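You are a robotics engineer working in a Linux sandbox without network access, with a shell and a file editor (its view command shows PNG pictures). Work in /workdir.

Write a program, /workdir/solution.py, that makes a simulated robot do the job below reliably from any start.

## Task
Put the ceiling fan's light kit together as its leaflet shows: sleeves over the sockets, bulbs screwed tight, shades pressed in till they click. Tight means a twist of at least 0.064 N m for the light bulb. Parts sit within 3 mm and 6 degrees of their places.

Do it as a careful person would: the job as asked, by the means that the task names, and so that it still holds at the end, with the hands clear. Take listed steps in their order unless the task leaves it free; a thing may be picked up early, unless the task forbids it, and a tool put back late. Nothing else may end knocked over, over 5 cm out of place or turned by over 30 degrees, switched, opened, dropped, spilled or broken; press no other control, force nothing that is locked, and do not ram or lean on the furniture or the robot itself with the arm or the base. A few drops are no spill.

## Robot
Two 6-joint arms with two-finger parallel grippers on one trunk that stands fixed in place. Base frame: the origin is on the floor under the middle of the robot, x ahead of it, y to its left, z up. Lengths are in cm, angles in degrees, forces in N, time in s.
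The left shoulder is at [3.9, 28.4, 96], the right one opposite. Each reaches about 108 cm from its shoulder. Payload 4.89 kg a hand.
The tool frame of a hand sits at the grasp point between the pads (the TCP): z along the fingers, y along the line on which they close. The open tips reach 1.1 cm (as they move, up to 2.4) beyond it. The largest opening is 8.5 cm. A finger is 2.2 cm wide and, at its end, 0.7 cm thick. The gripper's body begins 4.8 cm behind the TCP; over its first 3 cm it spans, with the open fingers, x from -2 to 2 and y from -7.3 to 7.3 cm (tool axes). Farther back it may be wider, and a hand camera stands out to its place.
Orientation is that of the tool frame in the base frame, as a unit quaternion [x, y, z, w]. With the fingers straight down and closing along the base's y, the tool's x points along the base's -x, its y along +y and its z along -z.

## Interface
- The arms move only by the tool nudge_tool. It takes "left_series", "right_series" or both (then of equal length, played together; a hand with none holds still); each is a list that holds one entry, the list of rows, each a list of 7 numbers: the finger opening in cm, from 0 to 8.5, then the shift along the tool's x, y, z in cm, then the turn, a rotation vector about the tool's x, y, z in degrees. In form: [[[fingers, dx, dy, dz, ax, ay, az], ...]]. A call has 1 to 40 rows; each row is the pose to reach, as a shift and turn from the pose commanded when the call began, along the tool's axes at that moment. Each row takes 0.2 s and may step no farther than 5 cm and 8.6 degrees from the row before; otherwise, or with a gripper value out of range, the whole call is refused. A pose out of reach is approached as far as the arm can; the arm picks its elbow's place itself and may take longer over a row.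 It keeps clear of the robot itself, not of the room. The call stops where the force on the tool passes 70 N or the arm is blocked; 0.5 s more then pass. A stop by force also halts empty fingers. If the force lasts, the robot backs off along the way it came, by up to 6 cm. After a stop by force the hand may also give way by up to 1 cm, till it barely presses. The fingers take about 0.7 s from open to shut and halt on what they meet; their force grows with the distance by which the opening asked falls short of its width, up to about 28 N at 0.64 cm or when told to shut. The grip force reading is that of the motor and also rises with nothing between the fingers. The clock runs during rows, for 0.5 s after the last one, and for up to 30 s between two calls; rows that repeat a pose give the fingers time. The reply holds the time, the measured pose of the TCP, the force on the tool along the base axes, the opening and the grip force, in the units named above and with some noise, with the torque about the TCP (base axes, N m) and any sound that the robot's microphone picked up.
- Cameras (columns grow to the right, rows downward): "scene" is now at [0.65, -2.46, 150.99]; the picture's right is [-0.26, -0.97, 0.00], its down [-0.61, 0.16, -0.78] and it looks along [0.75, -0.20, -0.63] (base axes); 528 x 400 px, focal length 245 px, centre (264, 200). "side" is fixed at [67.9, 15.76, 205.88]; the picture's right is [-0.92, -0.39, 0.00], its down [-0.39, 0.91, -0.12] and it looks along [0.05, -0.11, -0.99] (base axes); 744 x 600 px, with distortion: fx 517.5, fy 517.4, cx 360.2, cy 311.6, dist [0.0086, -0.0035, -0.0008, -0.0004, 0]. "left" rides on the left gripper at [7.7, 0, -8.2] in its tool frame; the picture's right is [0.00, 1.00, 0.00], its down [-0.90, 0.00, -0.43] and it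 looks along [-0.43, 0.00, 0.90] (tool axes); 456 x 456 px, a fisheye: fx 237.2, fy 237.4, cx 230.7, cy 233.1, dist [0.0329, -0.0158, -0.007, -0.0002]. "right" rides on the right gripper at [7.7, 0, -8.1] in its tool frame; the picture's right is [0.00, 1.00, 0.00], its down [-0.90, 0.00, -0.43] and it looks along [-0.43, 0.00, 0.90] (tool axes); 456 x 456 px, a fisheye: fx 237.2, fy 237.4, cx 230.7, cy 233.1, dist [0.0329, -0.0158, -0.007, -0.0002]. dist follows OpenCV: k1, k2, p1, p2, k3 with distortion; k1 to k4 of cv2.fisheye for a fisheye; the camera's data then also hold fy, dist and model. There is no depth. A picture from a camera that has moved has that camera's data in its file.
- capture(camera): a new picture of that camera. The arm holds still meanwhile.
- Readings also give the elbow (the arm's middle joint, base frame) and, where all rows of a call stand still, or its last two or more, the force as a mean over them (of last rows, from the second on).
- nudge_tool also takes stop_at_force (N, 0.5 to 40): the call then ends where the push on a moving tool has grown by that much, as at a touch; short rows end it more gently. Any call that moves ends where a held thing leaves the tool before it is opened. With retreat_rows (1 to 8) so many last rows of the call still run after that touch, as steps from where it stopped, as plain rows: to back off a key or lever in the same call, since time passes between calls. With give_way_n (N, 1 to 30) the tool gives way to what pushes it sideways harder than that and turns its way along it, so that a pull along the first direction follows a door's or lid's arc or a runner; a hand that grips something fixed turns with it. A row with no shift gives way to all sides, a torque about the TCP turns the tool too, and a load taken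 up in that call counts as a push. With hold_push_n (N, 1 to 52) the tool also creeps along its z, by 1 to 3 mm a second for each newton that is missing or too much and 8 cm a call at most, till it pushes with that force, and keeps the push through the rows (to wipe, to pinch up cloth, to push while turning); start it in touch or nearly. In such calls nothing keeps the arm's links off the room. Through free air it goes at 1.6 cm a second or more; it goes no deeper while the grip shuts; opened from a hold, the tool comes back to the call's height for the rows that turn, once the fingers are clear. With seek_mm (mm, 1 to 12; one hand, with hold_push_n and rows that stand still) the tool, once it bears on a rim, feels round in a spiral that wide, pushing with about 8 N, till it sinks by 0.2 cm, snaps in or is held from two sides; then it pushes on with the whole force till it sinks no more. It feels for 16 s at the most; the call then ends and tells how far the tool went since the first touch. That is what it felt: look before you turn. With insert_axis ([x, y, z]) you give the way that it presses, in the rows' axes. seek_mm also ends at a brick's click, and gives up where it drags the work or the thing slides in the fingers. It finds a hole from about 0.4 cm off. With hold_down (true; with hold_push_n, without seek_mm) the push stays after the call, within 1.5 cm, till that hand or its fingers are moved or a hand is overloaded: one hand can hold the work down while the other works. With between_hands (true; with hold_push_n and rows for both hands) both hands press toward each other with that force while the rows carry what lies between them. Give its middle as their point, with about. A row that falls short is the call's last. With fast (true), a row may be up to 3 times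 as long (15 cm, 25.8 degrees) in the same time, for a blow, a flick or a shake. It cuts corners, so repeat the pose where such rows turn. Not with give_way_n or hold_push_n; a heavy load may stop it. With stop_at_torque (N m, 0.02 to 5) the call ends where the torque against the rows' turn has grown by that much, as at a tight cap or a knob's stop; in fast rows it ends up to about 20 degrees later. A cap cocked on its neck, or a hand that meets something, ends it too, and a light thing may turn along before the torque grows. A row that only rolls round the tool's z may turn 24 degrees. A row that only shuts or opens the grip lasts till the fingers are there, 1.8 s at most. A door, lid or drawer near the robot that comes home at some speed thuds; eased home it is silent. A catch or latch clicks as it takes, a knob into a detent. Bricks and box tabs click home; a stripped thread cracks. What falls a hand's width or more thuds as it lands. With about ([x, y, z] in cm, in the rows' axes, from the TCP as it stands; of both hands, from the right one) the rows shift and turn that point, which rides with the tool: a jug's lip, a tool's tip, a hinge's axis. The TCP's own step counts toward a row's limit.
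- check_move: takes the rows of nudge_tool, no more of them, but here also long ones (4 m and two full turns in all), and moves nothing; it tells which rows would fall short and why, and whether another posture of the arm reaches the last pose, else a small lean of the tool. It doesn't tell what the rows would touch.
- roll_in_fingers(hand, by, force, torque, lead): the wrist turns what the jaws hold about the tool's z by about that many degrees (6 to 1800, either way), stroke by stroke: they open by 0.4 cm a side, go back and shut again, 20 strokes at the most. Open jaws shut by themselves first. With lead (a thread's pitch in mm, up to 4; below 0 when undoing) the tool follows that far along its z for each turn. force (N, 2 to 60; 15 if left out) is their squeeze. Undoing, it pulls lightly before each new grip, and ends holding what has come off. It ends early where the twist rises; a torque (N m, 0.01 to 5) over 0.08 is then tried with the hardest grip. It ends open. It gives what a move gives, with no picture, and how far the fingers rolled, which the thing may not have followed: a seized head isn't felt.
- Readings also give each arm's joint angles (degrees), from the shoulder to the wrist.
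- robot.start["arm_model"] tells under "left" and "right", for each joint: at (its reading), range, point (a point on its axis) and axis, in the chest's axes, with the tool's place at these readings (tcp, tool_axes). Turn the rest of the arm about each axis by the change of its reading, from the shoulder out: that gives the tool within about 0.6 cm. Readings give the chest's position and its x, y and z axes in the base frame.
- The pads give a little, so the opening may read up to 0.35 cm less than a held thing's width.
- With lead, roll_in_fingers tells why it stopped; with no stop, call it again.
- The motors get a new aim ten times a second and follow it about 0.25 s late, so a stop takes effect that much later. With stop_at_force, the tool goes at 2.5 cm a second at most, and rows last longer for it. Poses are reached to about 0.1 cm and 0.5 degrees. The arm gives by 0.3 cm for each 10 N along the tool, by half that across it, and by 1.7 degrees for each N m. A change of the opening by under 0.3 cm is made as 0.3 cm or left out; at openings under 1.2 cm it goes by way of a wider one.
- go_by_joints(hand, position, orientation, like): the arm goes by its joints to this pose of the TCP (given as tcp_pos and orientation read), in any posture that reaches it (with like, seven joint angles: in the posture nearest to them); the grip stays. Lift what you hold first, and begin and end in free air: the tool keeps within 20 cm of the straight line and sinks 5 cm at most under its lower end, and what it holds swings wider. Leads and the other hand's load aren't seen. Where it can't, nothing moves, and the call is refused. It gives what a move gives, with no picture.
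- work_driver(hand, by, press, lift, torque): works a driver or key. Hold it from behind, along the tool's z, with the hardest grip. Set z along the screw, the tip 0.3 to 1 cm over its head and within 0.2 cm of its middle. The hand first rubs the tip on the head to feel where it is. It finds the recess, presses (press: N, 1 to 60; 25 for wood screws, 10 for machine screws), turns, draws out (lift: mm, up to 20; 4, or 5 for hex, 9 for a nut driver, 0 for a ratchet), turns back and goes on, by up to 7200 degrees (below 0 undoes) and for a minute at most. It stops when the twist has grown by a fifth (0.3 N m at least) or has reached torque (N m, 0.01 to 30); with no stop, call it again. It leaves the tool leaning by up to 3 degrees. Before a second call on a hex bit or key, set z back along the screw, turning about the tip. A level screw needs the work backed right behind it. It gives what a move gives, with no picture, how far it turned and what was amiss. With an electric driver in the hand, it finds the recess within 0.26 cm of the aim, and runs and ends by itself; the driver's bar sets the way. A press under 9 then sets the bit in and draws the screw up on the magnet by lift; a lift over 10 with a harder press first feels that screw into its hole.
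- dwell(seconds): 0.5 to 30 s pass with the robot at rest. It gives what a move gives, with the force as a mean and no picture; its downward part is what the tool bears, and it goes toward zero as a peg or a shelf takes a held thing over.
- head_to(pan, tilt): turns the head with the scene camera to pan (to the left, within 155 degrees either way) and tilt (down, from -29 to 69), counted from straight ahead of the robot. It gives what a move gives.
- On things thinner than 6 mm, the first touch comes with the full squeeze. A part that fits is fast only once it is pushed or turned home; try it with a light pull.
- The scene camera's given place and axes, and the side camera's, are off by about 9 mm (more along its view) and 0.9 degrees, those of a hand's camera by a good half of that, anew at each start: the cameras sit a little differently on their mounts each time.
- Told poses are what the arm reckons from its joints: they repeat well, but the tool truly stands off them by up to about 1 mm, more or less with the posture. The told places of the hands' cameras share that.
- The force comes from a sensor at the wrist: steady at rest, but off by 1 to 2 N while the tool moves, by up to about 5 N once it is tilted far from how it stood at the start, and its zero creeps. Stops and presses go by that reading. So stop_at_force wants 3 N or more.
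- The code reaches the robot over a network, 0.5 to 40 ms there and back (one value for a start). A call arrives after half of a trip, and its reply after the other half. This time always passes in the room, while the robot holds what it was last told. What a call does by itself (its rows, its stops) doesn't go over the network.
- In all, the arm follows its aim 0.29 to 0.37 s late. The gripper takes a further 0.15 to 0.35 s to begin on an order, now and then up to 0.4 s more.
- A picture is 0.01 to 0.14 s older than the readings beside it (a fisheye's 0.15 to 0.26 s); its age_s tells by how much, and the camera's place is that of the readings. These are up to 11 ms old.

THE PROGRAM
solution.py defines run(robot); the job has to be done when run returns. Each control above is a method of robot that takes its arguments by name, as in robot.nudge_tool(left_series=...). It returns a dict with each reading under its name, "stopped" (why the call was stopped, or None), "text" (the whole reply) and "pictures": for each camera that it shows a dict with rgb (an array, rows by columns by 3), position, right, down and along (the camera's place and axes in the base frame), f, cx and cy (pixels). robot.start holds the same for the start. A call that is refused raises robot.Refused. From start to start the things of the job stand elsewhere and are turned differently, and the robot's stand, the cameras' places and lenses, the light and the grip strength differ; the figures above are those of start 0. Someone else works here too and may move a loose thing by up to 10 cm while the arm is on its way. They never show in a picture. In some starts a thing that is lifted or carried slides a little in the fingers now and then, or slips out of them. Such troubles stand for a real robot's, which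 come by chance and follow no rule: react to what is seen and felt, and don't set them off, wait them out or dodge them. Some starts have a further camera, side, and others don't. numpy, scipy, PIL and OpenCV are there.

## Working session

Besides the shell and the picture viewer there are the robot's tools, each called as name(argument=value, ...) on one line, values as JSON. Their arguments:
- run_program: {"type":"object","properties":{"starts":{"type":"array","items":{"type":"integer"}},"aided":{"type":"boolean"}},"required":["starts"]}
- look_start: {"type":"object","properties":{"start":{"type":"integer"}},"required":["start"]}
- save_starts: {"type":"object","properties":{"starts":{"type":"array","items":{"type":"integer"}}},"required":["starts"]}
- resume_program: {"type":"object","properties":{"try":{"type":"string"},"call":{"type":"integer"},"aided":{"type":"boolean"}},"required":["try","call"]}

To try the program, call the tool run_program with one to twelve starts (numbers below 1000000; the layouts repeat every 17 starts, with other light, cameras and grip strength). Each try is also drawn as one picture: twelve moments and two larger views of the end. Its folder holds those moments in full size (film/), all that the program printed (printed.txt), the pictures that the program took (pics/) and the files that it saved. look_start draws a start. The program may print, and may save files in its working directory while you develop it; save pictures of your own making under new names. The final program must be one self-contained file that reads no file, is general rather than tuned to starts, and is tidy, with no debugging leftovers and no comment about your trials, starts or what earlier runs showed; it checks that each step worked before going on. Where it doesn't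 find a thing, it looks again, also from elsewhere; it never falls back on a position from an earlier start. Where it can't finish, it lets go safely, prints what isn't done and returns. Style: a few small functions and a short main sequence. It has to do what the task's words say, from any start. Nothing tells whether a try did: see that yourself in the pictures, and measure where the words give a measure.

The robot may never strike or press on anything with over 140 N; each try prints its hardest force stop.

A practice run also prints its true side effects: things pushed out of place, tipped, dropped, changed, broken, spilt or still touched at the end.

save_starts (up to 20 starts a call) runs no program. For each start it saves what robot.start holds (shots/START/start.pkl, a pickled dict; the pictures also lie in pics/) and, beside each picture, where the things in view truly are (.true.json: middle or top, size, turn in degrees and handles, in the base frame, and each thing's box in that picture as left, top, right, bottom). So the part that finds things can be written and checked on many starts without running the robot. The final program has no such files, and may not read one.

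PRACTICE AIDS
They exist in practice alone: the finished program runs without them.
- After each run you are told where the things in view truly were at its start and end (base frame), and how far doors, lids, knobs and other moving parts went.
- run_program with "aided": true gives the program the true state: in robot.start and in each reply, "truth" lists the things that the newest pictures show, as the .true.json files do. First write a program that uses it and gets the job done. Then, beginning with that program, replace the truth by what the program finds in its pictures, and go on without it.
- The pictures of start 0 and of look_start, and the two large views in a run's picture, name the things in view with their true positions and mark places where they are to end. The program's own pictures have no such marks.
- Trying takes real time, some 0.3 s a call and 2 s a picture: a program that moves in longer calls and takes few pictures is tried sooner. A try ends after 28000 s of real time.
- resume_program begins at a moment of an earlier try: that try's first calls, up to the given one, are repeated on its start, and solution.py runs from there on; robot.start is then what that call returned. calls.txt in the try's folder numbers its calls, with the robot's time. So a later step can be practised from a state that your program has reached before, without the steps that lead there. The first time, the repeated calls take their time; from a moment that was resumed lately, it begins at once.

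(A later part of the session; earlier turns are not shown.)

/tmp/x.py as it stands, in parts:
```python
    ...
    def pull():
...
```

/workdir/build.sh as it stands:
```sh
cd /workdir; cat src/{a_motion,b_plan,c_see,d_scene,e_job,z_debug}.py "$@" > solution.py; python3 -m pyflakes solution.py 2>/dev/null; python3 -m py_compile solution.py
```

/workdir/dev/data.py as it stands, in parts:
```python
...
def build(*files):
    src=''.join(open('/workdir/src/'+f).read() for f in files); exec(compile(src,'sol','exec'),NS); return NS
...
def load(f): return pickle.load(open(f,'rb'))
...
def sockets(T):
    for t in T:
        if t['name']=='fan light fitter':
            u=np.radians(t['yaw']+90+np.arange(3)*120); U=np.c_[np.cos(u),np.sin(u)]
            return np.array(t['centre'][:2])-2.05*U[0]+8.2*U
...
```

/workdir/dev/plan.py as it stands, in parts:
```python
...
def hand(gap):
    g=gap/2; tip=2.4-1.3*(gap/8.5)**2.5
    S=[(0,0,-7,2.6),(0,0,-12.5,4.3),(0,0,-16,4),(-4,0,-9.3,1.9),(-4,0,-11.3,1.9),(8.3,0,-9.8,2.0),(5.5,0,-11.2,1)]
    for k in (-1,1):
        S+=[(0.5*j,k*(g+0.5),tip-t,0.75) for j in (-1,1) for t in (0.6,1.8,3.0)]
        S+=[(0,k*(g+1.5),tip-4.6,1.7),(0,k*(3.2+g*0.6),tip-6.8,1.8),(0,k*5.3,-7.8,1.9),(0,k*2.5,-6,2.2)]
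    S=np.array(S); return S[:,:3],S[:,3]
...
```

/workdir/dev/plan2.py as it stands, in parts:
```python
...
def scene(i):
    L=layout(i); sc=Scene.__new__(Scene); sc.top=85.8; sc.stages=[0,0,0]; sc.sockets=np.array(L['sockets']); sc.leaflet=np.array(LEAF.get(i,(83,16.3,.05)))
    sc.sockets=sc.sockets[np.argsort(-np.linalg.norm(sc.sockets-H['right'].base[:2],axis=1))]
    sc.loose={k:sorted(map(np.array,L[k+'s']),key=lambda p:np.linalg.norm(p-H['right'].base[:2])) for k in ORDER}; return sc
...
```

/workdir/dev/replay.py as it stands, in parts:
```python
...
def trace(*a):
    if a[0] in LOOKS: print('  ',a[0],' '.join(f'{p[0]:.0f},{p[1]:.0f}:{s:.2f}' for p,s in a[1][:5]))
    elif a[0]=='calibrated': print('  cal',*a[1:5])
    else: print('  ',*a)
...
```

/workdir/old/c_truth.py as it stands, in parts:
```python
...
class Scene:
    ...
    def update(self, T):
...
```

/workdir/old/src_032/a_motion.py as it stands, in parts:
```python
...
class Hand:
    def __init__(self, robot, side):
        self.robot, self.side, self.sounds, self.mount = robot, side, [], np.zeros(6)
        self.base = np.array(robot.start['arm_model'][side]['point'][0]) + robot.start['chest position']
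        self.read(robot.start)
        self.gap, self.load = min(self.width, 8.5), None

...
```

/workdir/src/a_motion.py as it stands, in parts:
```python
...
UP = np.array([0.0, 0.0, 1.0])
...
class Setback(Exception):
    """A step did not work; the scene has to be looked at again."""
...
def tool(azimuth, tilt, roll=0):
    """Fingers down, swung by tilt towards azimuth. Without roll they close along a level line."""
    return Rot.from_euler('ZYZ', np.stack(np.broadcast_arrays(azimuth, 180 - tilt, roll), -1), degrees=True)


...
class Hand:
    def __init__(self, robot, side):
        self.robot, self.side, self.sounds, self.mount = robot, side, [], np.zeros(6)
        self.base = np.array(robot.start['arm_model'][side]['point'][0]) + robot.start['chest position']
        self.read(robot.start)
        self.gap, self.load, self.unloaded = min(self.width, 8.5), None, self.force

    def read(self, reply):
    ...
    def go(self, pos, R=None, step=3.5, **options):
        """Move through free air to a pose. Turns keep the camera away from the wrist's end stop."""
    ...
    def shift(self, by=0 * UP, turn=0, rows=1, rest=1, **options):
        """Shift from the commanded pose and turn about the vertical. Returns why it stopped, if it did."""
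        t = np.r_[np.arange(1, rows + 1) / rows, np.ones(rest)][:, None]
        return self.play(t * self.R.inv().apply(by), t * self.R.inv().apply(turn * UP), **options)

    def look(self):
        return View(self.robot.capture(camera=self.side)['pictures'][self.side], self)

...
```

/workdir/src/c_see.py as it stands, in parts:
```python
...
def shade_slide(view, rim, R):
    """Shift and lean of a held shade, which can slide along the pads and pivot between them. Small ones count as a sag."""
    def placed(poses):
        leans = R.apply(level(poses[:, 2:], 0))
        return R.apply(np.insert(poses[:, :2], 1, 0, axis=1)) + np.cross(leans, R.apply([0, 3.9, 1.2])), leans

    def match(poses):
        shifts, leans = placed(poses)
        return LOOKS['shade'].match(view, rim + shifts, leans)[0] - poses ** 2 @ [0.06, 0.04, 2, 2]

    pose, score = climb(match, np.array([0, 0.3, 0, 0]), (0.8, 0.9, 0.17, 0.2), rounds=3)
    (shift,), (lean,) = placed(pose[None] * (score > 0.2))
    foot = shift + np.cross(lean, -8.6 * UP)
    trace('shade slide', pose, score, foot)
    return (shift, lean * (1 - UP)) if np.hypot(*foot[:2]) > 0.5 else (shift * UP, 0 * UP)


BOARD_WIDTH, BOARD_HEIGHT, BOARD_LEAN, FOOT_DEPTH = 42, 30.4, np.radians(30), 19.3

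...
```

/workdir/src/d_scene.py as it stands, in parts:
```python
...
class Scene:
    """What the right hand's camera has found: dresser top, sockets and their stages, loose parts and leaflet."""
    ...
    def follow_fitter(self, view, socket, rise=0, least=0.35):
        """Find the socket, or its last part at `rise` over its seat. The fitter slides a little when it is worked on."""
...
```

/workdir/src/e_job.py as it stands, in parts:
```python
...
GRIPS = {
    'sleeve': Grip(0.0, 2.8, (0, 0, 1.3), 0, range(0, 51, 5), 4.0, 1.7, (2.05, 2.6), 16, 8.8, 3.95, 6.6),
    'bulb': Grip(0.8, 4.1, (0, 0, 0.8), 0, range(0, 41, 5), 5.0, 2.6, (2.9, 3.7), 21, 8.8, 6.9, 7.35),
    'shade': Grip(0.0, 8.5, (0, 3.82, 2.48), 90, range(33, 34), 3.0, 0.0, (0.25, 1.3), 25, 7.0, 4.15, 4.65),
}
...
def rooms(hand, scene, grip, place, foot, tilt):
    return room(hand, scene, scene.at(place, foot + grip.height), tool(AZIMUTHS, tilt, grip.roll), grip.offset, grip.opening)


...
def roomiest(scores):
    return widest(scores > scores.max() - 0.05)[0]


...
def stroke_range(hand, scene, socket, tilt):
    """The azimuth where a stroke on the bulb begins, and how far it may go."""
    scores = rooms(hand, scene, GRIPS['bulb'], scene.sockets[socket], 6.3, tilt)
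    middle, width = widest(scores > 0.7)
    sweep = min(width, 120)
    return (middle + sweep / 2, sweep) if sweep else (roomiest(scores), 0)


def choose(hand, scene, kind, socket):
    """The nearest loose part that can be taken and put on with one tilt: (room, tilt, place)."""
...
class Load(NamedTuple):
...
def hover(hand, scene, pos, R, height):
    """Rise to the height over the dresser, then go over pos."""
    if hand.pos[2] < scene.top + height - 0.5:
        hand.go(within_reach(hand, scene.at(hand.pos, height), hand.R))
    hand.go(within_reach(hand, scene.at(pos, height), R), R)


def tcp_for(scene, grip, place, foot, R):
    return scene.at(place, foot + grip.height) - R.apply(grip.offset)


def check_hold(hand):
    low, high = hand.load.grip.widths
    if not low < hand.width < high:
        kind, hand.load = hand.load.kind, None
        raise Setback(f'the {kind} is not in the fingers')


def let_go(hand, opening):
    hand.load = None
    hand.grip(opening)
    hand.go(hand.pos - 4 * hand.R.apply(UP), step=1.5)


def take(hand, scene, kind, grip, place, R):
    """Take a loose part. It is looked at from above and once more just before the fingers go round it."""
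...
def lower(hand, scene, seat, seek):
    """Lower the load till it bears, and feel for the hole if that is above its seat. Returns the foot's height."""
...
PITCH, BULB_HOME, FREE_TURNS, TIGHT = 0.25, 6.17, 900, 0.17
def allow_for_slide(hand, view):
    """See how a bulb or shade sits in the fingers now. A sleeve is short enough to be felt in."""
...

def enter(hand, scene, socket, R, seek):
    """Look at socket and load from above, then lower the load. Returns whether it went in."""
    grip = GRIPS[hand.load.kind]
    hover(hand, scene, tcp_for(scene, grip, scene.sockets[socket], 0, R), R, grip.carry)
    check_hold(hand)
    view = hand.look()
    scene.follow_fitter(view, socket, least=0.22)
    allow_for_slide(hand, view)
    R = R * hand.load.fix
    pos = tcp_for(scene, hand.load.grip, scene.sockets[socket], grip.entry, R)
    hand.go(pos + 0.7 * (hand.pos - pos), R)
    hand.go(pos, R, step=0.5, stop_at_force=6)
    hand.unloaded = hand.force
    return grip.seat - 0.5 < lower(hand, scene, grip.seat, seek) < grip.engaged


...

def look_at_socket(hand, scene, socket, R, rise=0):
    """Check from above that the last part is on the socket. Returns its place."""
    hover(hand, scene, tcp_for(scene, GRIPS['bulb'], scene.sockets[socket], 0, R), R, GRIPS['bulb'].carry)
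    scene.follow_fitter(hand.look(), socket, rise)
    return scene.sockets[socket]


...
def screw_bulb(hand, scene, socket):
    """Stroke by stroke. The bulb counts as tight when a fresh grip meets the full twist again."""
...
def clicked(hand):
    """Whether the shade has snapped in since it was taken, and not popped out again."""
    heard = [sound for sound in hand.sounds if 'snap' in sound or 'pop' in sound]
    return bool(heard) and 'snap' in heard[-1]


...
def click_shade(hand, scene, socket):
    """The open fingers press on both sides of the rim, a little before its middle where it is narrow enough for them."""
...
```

```bash
cd /workdir && python3 - <<'E'
def sub(p,a,b):
    s=open(p).read(); assert s.count(a)==1,(p,a,s.count(a)); open(p,'w').write(s.replace(a,b))
def between(p,a,b,new):
    s=open(p).read(); i=s.index(a); j=s.index(b,i); open(p,'w').write(s[:i]+new+s[j:])
e='src/e_job.py'
sub('src/a_motion.py',"self.gap, self.load, self.unloaded = min(self.width, 8.5), None, self.force","self.gap, self.load = min(self.width, 8.5), None")
between(e,"def enter(","def look_at_socket(",'''def line_up(hand, scene, socket, R):
    """Look at socket and load from above, then bring the load upright to just over the socket."""
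    grip = GRIPS[hand.load.kind]
    hover(hand, scene, tcp_for(scene, grip, scene.sockets[socket], 0, R), R, grip.carry)
    check_hold(hand)
    view = hand.look()
    scene.follow_fitter(view, socket, least=0.22)
    allow_for_slide(hand, view)
    R = R * hand.load.fix
    pos = tcp_for(scene, hand.load.grip, scene.sockets[socket], grip.entry, R)
    hand.go(pos + 0.7 * (hand.pos - pos), R)
    hand.go(pos, R, step=0.5, stop_at_force=6)


def stroke(hand, sweep, step, torque):
    """Turn the bulb in. Returns whether that met the torque."""
    return hand.shift(-PITCH * sweep / 360 * UP, -sweep, int(sweep / step) + 1, about=list(GRIPS['bulb'].offset), stop_at_torque=torque)


def thread_takes(hand, sweep, free_force):
    """Give the bulb its first turn and try it with a light pull."""
    stroke(hand, sweep, 8, TIGHT)
    for _ in range(5):
        hand.shift(0.08 * UP, rest=2)
        if (free_force - hand.force)[2] > 3:
            return True
    return False


def put_on(hand, scene, socket, tilt):
    """Bring the load over the socket, lower it in and let go."""
    kind, grip = hand.load.kind, hand.load.grip
    start, sweep = stroke_range(hand, scene, socket, tilt)
    azimuth = start if kind == 'bulb' else roomiest(rooms(hand, scene, grip, scene.sockets[socket], grip.seat, tilt))
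    for seek in (4, 3, 5, 3, 8):
        line_up(hand, scene, socket, tool(azimuth, tilt, grip.roll))
        free_force = hand.force
        went_in = grip.seat - 0.5 < lower(hand, scene, grip.seat, seek) < grip.engaged
        if went_in and (kind != 'bulb' or thread_takes(hand, sweep, free_force)):
            let_go(hand, grip.opening)
            scene.stages[socket] += 1
            scene.turned[socket] = sweep
            return
    raise Setback(f'the {kind} does not go in')


''')
E
ls dev /tmp/*.py; grep -l "def run" dev/* /tmp/*.py; cat dev/replay.py | head -30
```

```text
/tmp/a.py
/tmp/b.py
/tmp/c.py
/tmp/d.py
/tmp/e.py
/tmp/f.py
/tmp/g.py
/tmp/pull.py
/tmp/t.py
/tmp/x.py

dev:
b1.py
b2.py
b3.py
b4.py
b5.py
b6.py
base.py
base2.py
data.py
dry.py
f1.py
geo.py
h1.py
lay.py
mont.py
o1.py
o2.py
o3.py
o4.py
o5.py
o6.py
pk.py
plan.py
plan2.py
replay.py
s1.py
sl.py
slides.py
t1.py
t10.py
t11.py
t12.py
t13.py
t14.py
t15.py
t16.py
t2.py
t3.py
t4.py
t5.py
t6.py
t7.py
t8.py
t9.py
x0.npy
dev/t1.py
dev/t10.py
dev/t11.py
dev/t12.py
dev/t13.py
dev/t14.py
dev/t15.py
dev/t16.py
dev/t2.py
dev/t3.py
dev/t4.py
dev/t5.py
dev/t6.py
dev/t7.py
dev/t8.py
dev/t9.py
/tmp/pull.py
/tmp/x.py
import sys,time; sys.path.insert(0,'dev')
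from data import *
globals().update(build('a_motion.py','b_plan.py','c_see.py','d_scene.py'))
class Fake:
    def __init__(s,run): s.files=sorted(glob.glob(run+'/*.pkl')); s.mount=np.zeros(6); s.base=np.array([6,-42,96.]); s.pos=np.array([60,-20,117.]); s.R=tool(0,0); s.T=[]
    def go(s,*a,**k): pass
    def look(s):
        v=view(s.files.pop(0),s.mount); s.T+=v.d['truth'] or []; return v
def trace(*a):
    if a[0] in LOOKS: print('  ',a[0],' '.join(f'{p[0]:.0f},{p[1]:.0f}:{s:.2f}' for p,s in a[1][:5]))
    elif a[0]=='calibrated': print('  cal',*a[1:5])
    else: print('  ',*a)
NS['trace']=trace
if __name__=='__main__':
  for run in sys.argv[1:]:
    h=Fake(run); t=time.time(); print(run); sc=Scene(h); sc.explore()
    S=sockets(h.T); e=np.array([p-S[np.linalg.norm(S-p,axis=1).argmin()] for p in sc.sockets]); off=e.mean(0)
    out=[]
    for k,n in dict(sleeve='socket sleeve',bulb='light bulb',shade='bell shade').items():
        P=np.array([t['centre'][:2] for t in h.T if t['name']==n]); out.append(np.array([np.linalg.norm(P+off-p,axis=1).min() for p in sc.loose[k]]))
    print('   top',round(sc.top,2),'off',off,*out,round(time.time()-t))
    pickle.dump(dict(top=sc.top,sockets=sc.sockets,loose=sc.loose,leaflet=sc.leaflet,mount=h.mount),open(run+'/scene.pk','wb'))
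```

```bash
cd /workdir && python3 dev/replay.py runs/032_start45 runs/032_start40 2>&1 | grep -E "top|runs" ; cat > dev/t17.py <<'E'

def restore(robot, run, stages):
    left, right = Hand(robot, 'left'), Hand(robot, 'right'); d = pickle.load(open(f'/workdir/runs/{run}/scene.pk', 'rb'))
    scene = Scene(right); right.mount[:] = d.pop('mount'); scene.__dict__.update(d); scene.stages = stages; scene.surveys = 1
    return left, right, scene
def run(robot):
    left, right, scene = restore(robot, '032_start45', [2, 1, 1])
    S = np.array([[96.2, -13.4], [82.6, -9.5], [86.0, -23.2]]); print(scene.sockets); scene.sockets = S
    scene.loose['sleeve'] = []; scene.loose['bulb'] = [np.array([86.9, 5.1]), np.array([80.4, 4.8])]
    right.gap = 2.6; right.load = Load('bulb', GRIPS['bulb'], scene.loose['bulb'].pop(), tool(4, 0), Rot.identity())
    put_on(right, scene, 1, 0)
    screw_bulb(right, scene, 1)
    look_at_socket(right, scene, 1, right.R)
E
bash build.sh dev/t17.py; grep -n -E "chosen shade" -B3 -A12 runs/032_start40/log.txt | grep -E "^[0-9]+-[0-9]+ |chosen" | cut -c1-140 | head -14
```

```text
runs/032_start45
   top 85.81 off [0.14 0.1 ] [0.12 0.07 0.05] [0.06 0.1  0.1 ] [0.16 0.07 0.11] 17
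runs/032_start40
   top 85.88 off [ 0.18 -0.12] [0.07 0.05 0.01] [0.04 0.06 0.04] [0.06 0.03 0.1 ] 15
689-360 picture 360_inspect_look_down_at
692:>> chosen shade 0 1.30 33 [74.39 -37.21]
693-361 t780 r take/hover/go [77.91 -26.71 110.85] zyz [149 179  75] F [ 0.4 -1.   0.5] tw -0.00 w 3.04 
694-362 t786 r take/hover/go [70.32 -39.32 110.88] zyz [ 28 147  90] F [ 1.  -0.5  3. ] tw 0.05 w 3.04 
695-363 picture 363_fetch_and_put_on_take
697-364 t789 r fetch_and_put_on/take/go [68.33 -40.24 97.76] zyz [ 28 147  90] F [ 0.6 -0.4  3.4] tw 0.04 w 3.04 
698-365 picture 365_fetch_and_put_on_take
700-366 t791 r fetch_and_put_on/take/go [70.31 -39.36 94.41] zyz [ 27 147  90] F [ 0.8 -1.   3.6] tw 0.04 w 3.04 
702-367 t793 r take/grip/shift [70.28 -39.34 94.33] zyz [ 27 147  90] F [ 0.8 -0.6  4.1] tw 0.03 w 0.71 
704-368 t795 r fetch_and_put_on/take/go [70.30 -39.37 97.40] zyz [ 27 147  90] F [ 0.7 -0.7  1.4] tw 0.07 w 0.69 
775-407 picture 407_inspect_look_down_at
778:>> chosen shade 1 1.30 33 [89.76 -55.15]
779-408 t852 r take/hover/go [89.82 -19.75 110.83] zyz [ 13 160  -1] F [ 0.6 -0.5  1.4] tw 0.05 w 2.97 
780-409 t856 r take/hover/go [85.19 -55.71 110.94] zyz [  7 147  90] F [ 1.  -0.2  2.9] tw 0.06 w 2.97 
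```

resume_program(try="032_start45", call=399, aided=true)

```text
start 45: the program ran to its end; ended at 974 s after 82 calls; force stops 0; side effects: none; picture: runs/034_start45/film.png
truly, at the start (base frame, cm): fan light fitter middle [91.0, -14.8, 89.6], turned -73.0 degrees; socket sleeve middle [79.5, 17.6, 87.5], turned 9.0 degrees; socket sleeve middle [73.8, 14.8, 87.5], turned -8.0 degrees; socket sleeve middle [93.8, 8.1, 87.5], turned -36.0 degrees; light bulb middle [73.9, 4.3, 90.5], turned 4.0 degrees; bell shade middle [74.2, -36.5, 90.2], turned -3.0 degrees; light bulb middle [80.4, 4.7, 90.5], turned 4.0 degrees; bell shade middle [95.3, -40.5, 90.2], turned -12.0 degrees; light bulb middle [86.9, 5.1, 90.5], turned 4.0 degrees; bell shade middle [78.3, -54.1, 90.2], turned 22.0 degrees; bulb holder middle [80.4, 4.7, 86.9], turned -86.0 degrees
truly, at the end (base frame, cm): fan light fitter middle [90.2, -14.8, 89.6], turned -76.0 degrees; socket sleeve middle [82.7, -9.4, 91.5], turned -16.0 degrees; socket sleeve middle [96.3, -13.3, 91.5], turned -8.0 degrees; socket sleeve middle [86.0, -23.1, 91.5], turned -102.0 degrees; light bulb middle [96.2, -13.3, 96.0], turned 23.0 degrees; bell shade middle [74.2, -36.5, 90.2], turned -3.0 degrees; light bulb middle [82.6, -9.3, 96.0], turned 75.0 degrees; bell shade middle [95.3, -40.5, 90.2], turned -12.0 degrees; light bulb middle [86.9, 5.1, 90.5], turned 4.0 degrees; bell shade middle [78.3, -54.1, 90.2], turned 22.0 degrees; bulb holder middle [80.4, 4.7, 86.9], turned -86.0 degrees; hall chest first centre drawer middle [79.9, -3.0, 72.1], slid to 0.0 (shut 0.0, open 30.0)
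truly, parts that move: hall chest first right drawer slides from 0 (shut) to 300 (open) mm: 0 at the start, 0 to 0 on the way, 0 at the end; hall chest first centre drawer slides from 0 (shut) to 300 (open) mm: 0 at the start, 0 to 0 on the way, 0 at the end; hall chest first left drawer slides from 0 (shut) to 300 (open) mm: 0 at the start, 0 to 0 on the way, 0 at the end; hall chest second centre drawer slides from 0 (shut) to 300 (open) mm: 0 at the start, 0 to 0 on the way, 0 at the end; hall chest second left drawer slides from 0 (shut) to 300 (open) mm: 0 at the start, 0 to 0 on the way, 0 at the end
[[ 97.00680548 -12.8439468 ]
 [ 83.15805642  -9.74874954]
 [ 87.38160131 -23.30063555]]
```

```bash
cd /workdir && cut -c1-170 runs/034_start45/log.txt | head -24; grep TIGHT runs/034_start45/log.txt; cat > dev/t18.py <<'E'

def restore(robot, run, stages):
    left, right = Hand(robot, 'left'), Hand(robot, 'right'); d = pickle.load(open(f'/workdir/runs/{run}/scene.pk', 'rb'))
    scene = Scene(right); right.mount[:] = d.pop('mount'); scene.__dict__.update(d); scene.stages = stages; scene.surveys = 1
    return left, right, scene
def run(robot):
    """Grip each shade off its usual pose on purpose, then treat the hold as the usual one."""
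    left, right, scene = restore(robot, '032_start40', [2, 2, 2])
    scene.loose['sleeve'] = []; scene.loose['bulb'] = []
    scene.follow_fitter(right.look(), 2)
    for socket, (off, rot) in enumerate([((0, 0, 0.8), (0, 0, 0)), ((0, 0, 0.2), (0, 8, 0)), ((0.5, 0, 0.4), (0, -7, 0))]):
        best, tilt, place = choose(right, scene, 'shade', socket); grip = GRIPS['shade']
        R = tool(roomiest(rooms(right, scene, grip, place, 0, tilt)), tilt, grip.roll); Q = Rot.from_rotvec(rot, degrees=True)
        pivot = np.array([0, 0, 1.2]); odd = grip._replace(offset=Q.inv().apply(grip.offset - pivot) + pivot + off)
        take(right, scene, 'shade', odd, place, R * Q)
        right.load = right.load._replace(grip=grip, R=R)
        try:
            put_on(right, scene, socket, tilt)
            if not clicked(right): click_shade(right, scene, socket)
            look_at_socket(right, scene, socket, right.R)
        except Setback as why: print(why); return
E
bash build.sh dev/t18.py
```

```text
1 t784 r line_up/hover/go [82.57 -9.50 106.86] zyz [-142  180  142] F [ 0.7 -0.2 -0.5] tw 0.01 w 3.44 
2 picture 002_put_on_line_up
>> fitter (2, 1, 1) 1 [0.15 0.08 -0.02] [0.01 -0.06] 0.52
>> slide [0.00 0.00 0.00] [-2.77 -5.06 0.00]
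3 t786 r put_on/line_up/go [82.68 -9.50 104.66] zyz [145 174  70] F [ 1.1 -0.4  0.2] tw -0.01 w 3.44 
4 t789 r put_on/line_up/go [82.86 -9.53 99.48] zyz [153 174  78] F [0.4 0.3 0. ] tw -0.00 w 3.44 
       sleeve [82.6, -9.5, 91.5] 0 t bulb [82.8, -9.5, 98.6] 2
5 t792 r put_on/lower/shift [82.84 -9.50 98.21] zyz [153 174  78] F [ 0.5 -0.5  0.4] tw -0.00 w 3.44  the force on the tool changed by as much as was asked; the commanded
       sleeve [82.6, -9.5, 91.5] 0 t bulb [82.8, -9.5, 97.3] 2
6 t796 r put_on/lower/shift [82.60 -9.46 97.63] zyz [157 174  82] F [0.7 0.4 0.6] tw -0.01 w 3.44  it sank and bears again, or is held from two sides; the commanded pose 
       sleeve [82.6, -9.5, 91.5] 0 t bulb [82.5, -9.4, 96.7] 0
>> lowered 6.93 6.90 stopped in row 2 (right hand): it sank and bears again, or is held from two sides; the commanded pose is now the measured one
7 t800 r thread_takes/stroke/shift [82.52 -9.48 97.56] zyz [ 35 173  80] F [ 1.9 -0.6 -0.3] tw -0.01 w 3.44 
       sleeve [82.6, -9.5, 91.5] 0 t bulb [82.5, -9.4, 96.7] 0
8 t802 r put_on/thread_takes/shift [82.52 -9.48 97.56] zyz [ 35 173  80] F [ 1.2 -0.1 -2.5] tw 0.02 w 3.44 
       sleeve [82.6, -9.5, 91.5] 0 t bulb [82.5, -9.4, 96.7] 0
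9 t803 r put_on/thread_takes/shift [82.52 -9.48 97.56] zyz [ 35 173  80] F [ 1.  -0.1 -3.1] tw 0.01 w 3.44 
       sleeve [82.6, -9.5, 91.5] 0 t bulb [82.5, -9.4, 96.7] 0
10 t805 r let_go/grip/shift [82.44 -9.45 97.69] zyz [ 34 174  79] F [ 1.3  0.3 -0.1] tw 0.01 w 5.04 
       sleeve [82.6, -9.5, 91.5] 0 t bulb [82.5, -9.4, 96.7] 0
11 t806 r put_on/let_go/go [82.06 -9.73 101.66] zyz [ 34 174  79] F [ 1.   0.6 -0.4] tw 0.02 w 5.04 
       sleeve [82.6, -9.5, 91.5] 0 t bulb [82.5, -9.4, 96.7] 0
12 t808 r look_at_socket/hover/go [82.09 -9.79 106.85] zyz [ 34 174  79] F [ 1.3  0.2 -0.6] tw 0.02 w 5.04 
13 t813 r look_at_socket/hover/go [82.65 -9.55 106.78] zyz [128 180  52] F [ 0.6 -0.3 -0.2] tw 0.00 w 5.04 
>> TIGHT 1080.53 0.25
```

resume_program(try="032_start40", call=360, aided=true)

```text
start 40: the program ran to its end; ended at 969 s after 102 calls; force stops 0; side effects: none; picture: runs/035_start40/film.png
truly, at the start (base frame, cm): fan light fitter middle [83.8, -19.4, 89.6], turned -91.0 degrees; socket sleeve middle [80.8, 8.6, 87.5], turned -18.0 degrees; socket sleeve middle [78.2, 16.4, 87.5], turned 17.0 degrees; socket sleeve middle [76.0, 5.5, 87.5], turned 11.0 degrees; light bulb middle [73.6, -1.8, 90.5], turned 0.0 degrees; bell shade middle [74.3, -37.1, 90.2], turned -6.0 degrees; light bulb middle [80.1, -1.7, 90.5], turned 0.0 degrees; bell shade middle [97.3, -38.9, 90.2], turned 6.0 degrees; light bulb middle [86.6, -1.7, 90.5], turned 0.0 degrees; bell shade middle [89.6, -55.0, 90.2], turned 20.0 degrees; light kit leaflet middle [91.5, 37.7, 99.1], turned -88.0 degrees
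truly, at the end (base frame, cm): fan light fitter middle [83.8, -19.5, 89.6], turned -89.0 degrees; socket sleeve middle [77.6, -12.5, 91.5], turned -34.0 degrees; socket sleeve middle [77.9, -26.7, 91.5], turned -6.0 degrees; socket sleeve middle [90.0, -19.4, 91.5], turned -27.0 degrees; light bulb middle [90.0, -19.4, 96.0], turned 75.0 degrees; bell shade middle [90.0, -19.4, 94.2], turned 37.0 degrees; light bulb middle [77.6, -12.6, 96.0], turned 76.0 degrees; bell shade middle [77.9, -26.8, 94.2], turned 25.0 degrees; light bulb middle [77.9, -26.8, 96.0], turned 53.0 degrees; bell shade middle [77.6, -12.6, 94.2], turned 30.0 degrees; bulb holder middle [80.1, -1.7, 86.9], turned -90.0 degrees; hall chest first right drawer middle [79.9, -45.0, 72.1], slid to 0.0 (shut 0.0, open 30.0); hall chest first centre drawer middle [79.9, -3.0, 72.1], slid to 0.0 (shut 0.0, open 30.0)
truly, parts that move: hall chest first centre drawer slides from 0 (shut) to 300 (open) mm: 0 at the start, 0 to 0 on the way, 0 at the end; hall chest first right drawer slides from 0 (shut) to 300 (open) mm: 0 at the start, 0 to 0 on the way, 0 at the end; hall chest second centre drawer slides from 0 (shut) to 300 (open) mm: 0 at the start, 0 to 0 on the way, 0 at the end; hall chest second right drawer slides from 0 (shut) to 300 (open) mm: 0 at the start, 0 to 0 on the way, 0 at the end
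```

```bash
cd /workdir && grep -E "^>> (shade slide|slide|lowered|pressed)|line_up/go|lower/shift" -A1 runs/035_start40/log.txt | grep -E "^>>|shade \[" | sed 's/bulb \[[^]]*\] [0-9]* //' | cut -c1-110 | head -50
```

```text
>> shade slide [-0.06 0.53 0.08 -0.01] 0.48 [0.04 -0.37 -0.77]
>> slide [0.00 0.00 -0.77] [0.00 0.00 0.00]
        shade [90.0, -19.4, 97.0] 4
        shade [90.0, -19.4, 95.2] 4
        shade [90.1, -19.4, 94.3] 0
>> lowered 4.22 4.15 None
>> pressed True -5.80 0 20
>> shade slide [-0.13 0.09 -0.00 -0.10] 0.49 [0.42 -0.84 -0.07]
>> slide [0.14 -0.21 -0.07] [-4.20 -1.88 -0.00]
        shade [77.6, -12.7, 97.2] 1
        shade [77.5, -12.5, 94.4] 1
>> lowered 4.19 4.15 stopped in row 17 (right hand): the force on the tool changed by as much as was asked; th
>> pressed True -5.79 0 20
>> shade slide [-0.13 0.10 0.03 0.19] 0.32 [-0.88 1.18 -0.19]
>> slide [0.02 0.12 -0.19] [7.03 6.03 0.00]
        shade [78.0, -26.6, 97.1] 0
        shade [78.0, -26.6, 95.3] 0
        shade [77.9, -26.7, 94.4] 0
>> lowered 4.36 4.15 stopped in row 2 (right hand): it sank and bears again, or is held from two sides; the co
>> pressed True -0.79 0 20
```

```bash
cd /workdir && python3 - <<'E'
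p='src/c_see.py'; s=open(p).read()
a=s[s.index("    foot = shift + np.cross(lean, -8.6 * UP)"):s.index("BOARD_WIDTH, BOARD_HEIGHT,")]
s=s.replace(a,'''    foot, lean = shift + np.cross(lean, -8.6 * UP), lean * (1 - UP)
    trace('shade slide', pose, score, foot)
    marked = np.hypot(*foot[:2]) > 0.5 or np.degrees(np.linalg.norm(lean)) > 3
    return (shift, lean) if marked else (shift * UP, 0 * UP)


''')
open(p,'w').write(s)
E
bash build.sh && python3 dev/dry.py 0 15 2>&1 | tail -3 | cut -c1-300; python3 - <<'E'
import sys; sys.path.insert(0,'/workdir/dev')
from data import *
globals().update(build('a_motion.py','b_plan.py','c_see.py','d_scene.py','e_job.py'))
d=load(glob.glob('/workdir/runs/032_start40/371_*')[0]); R=Rot.from_quat(d['q']); print(shade_slide(view(d,d['mount']),d['p']+R.apply(GRIPS['shade'].offset),R))
E
```

```text
0 727s cpu 8 1.3@0 1.3@0 -3.0@45 ('hand over', np.float64(-1.619110483301399), np.float64(35.0), array([94.8,  8.8]), np.float64(1.2999999999999998)) 1.3@0 [0:75,120] 1.3@0 [0:75,120] 1.3@5 [0:75,120] 1.3@33 p20 1.3@33 p20 1.3@33 p20 {'hand l:take/hover': -0.4, 'arm l:hand_over/take': -1.6, 'hand l:
15 681s cpu 3 1.3@10 1.3@5 1.3@15 1.3@15 [20:72,115] 1.3@0 [0:75,120] 1.3@10 [0:75,120] 1.3@33 p20 1.3@33 p20 1.3@33 p20 {}
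(array([ 0.  , -0.  ,  0.22]), array([0., 0., 0.]))
```

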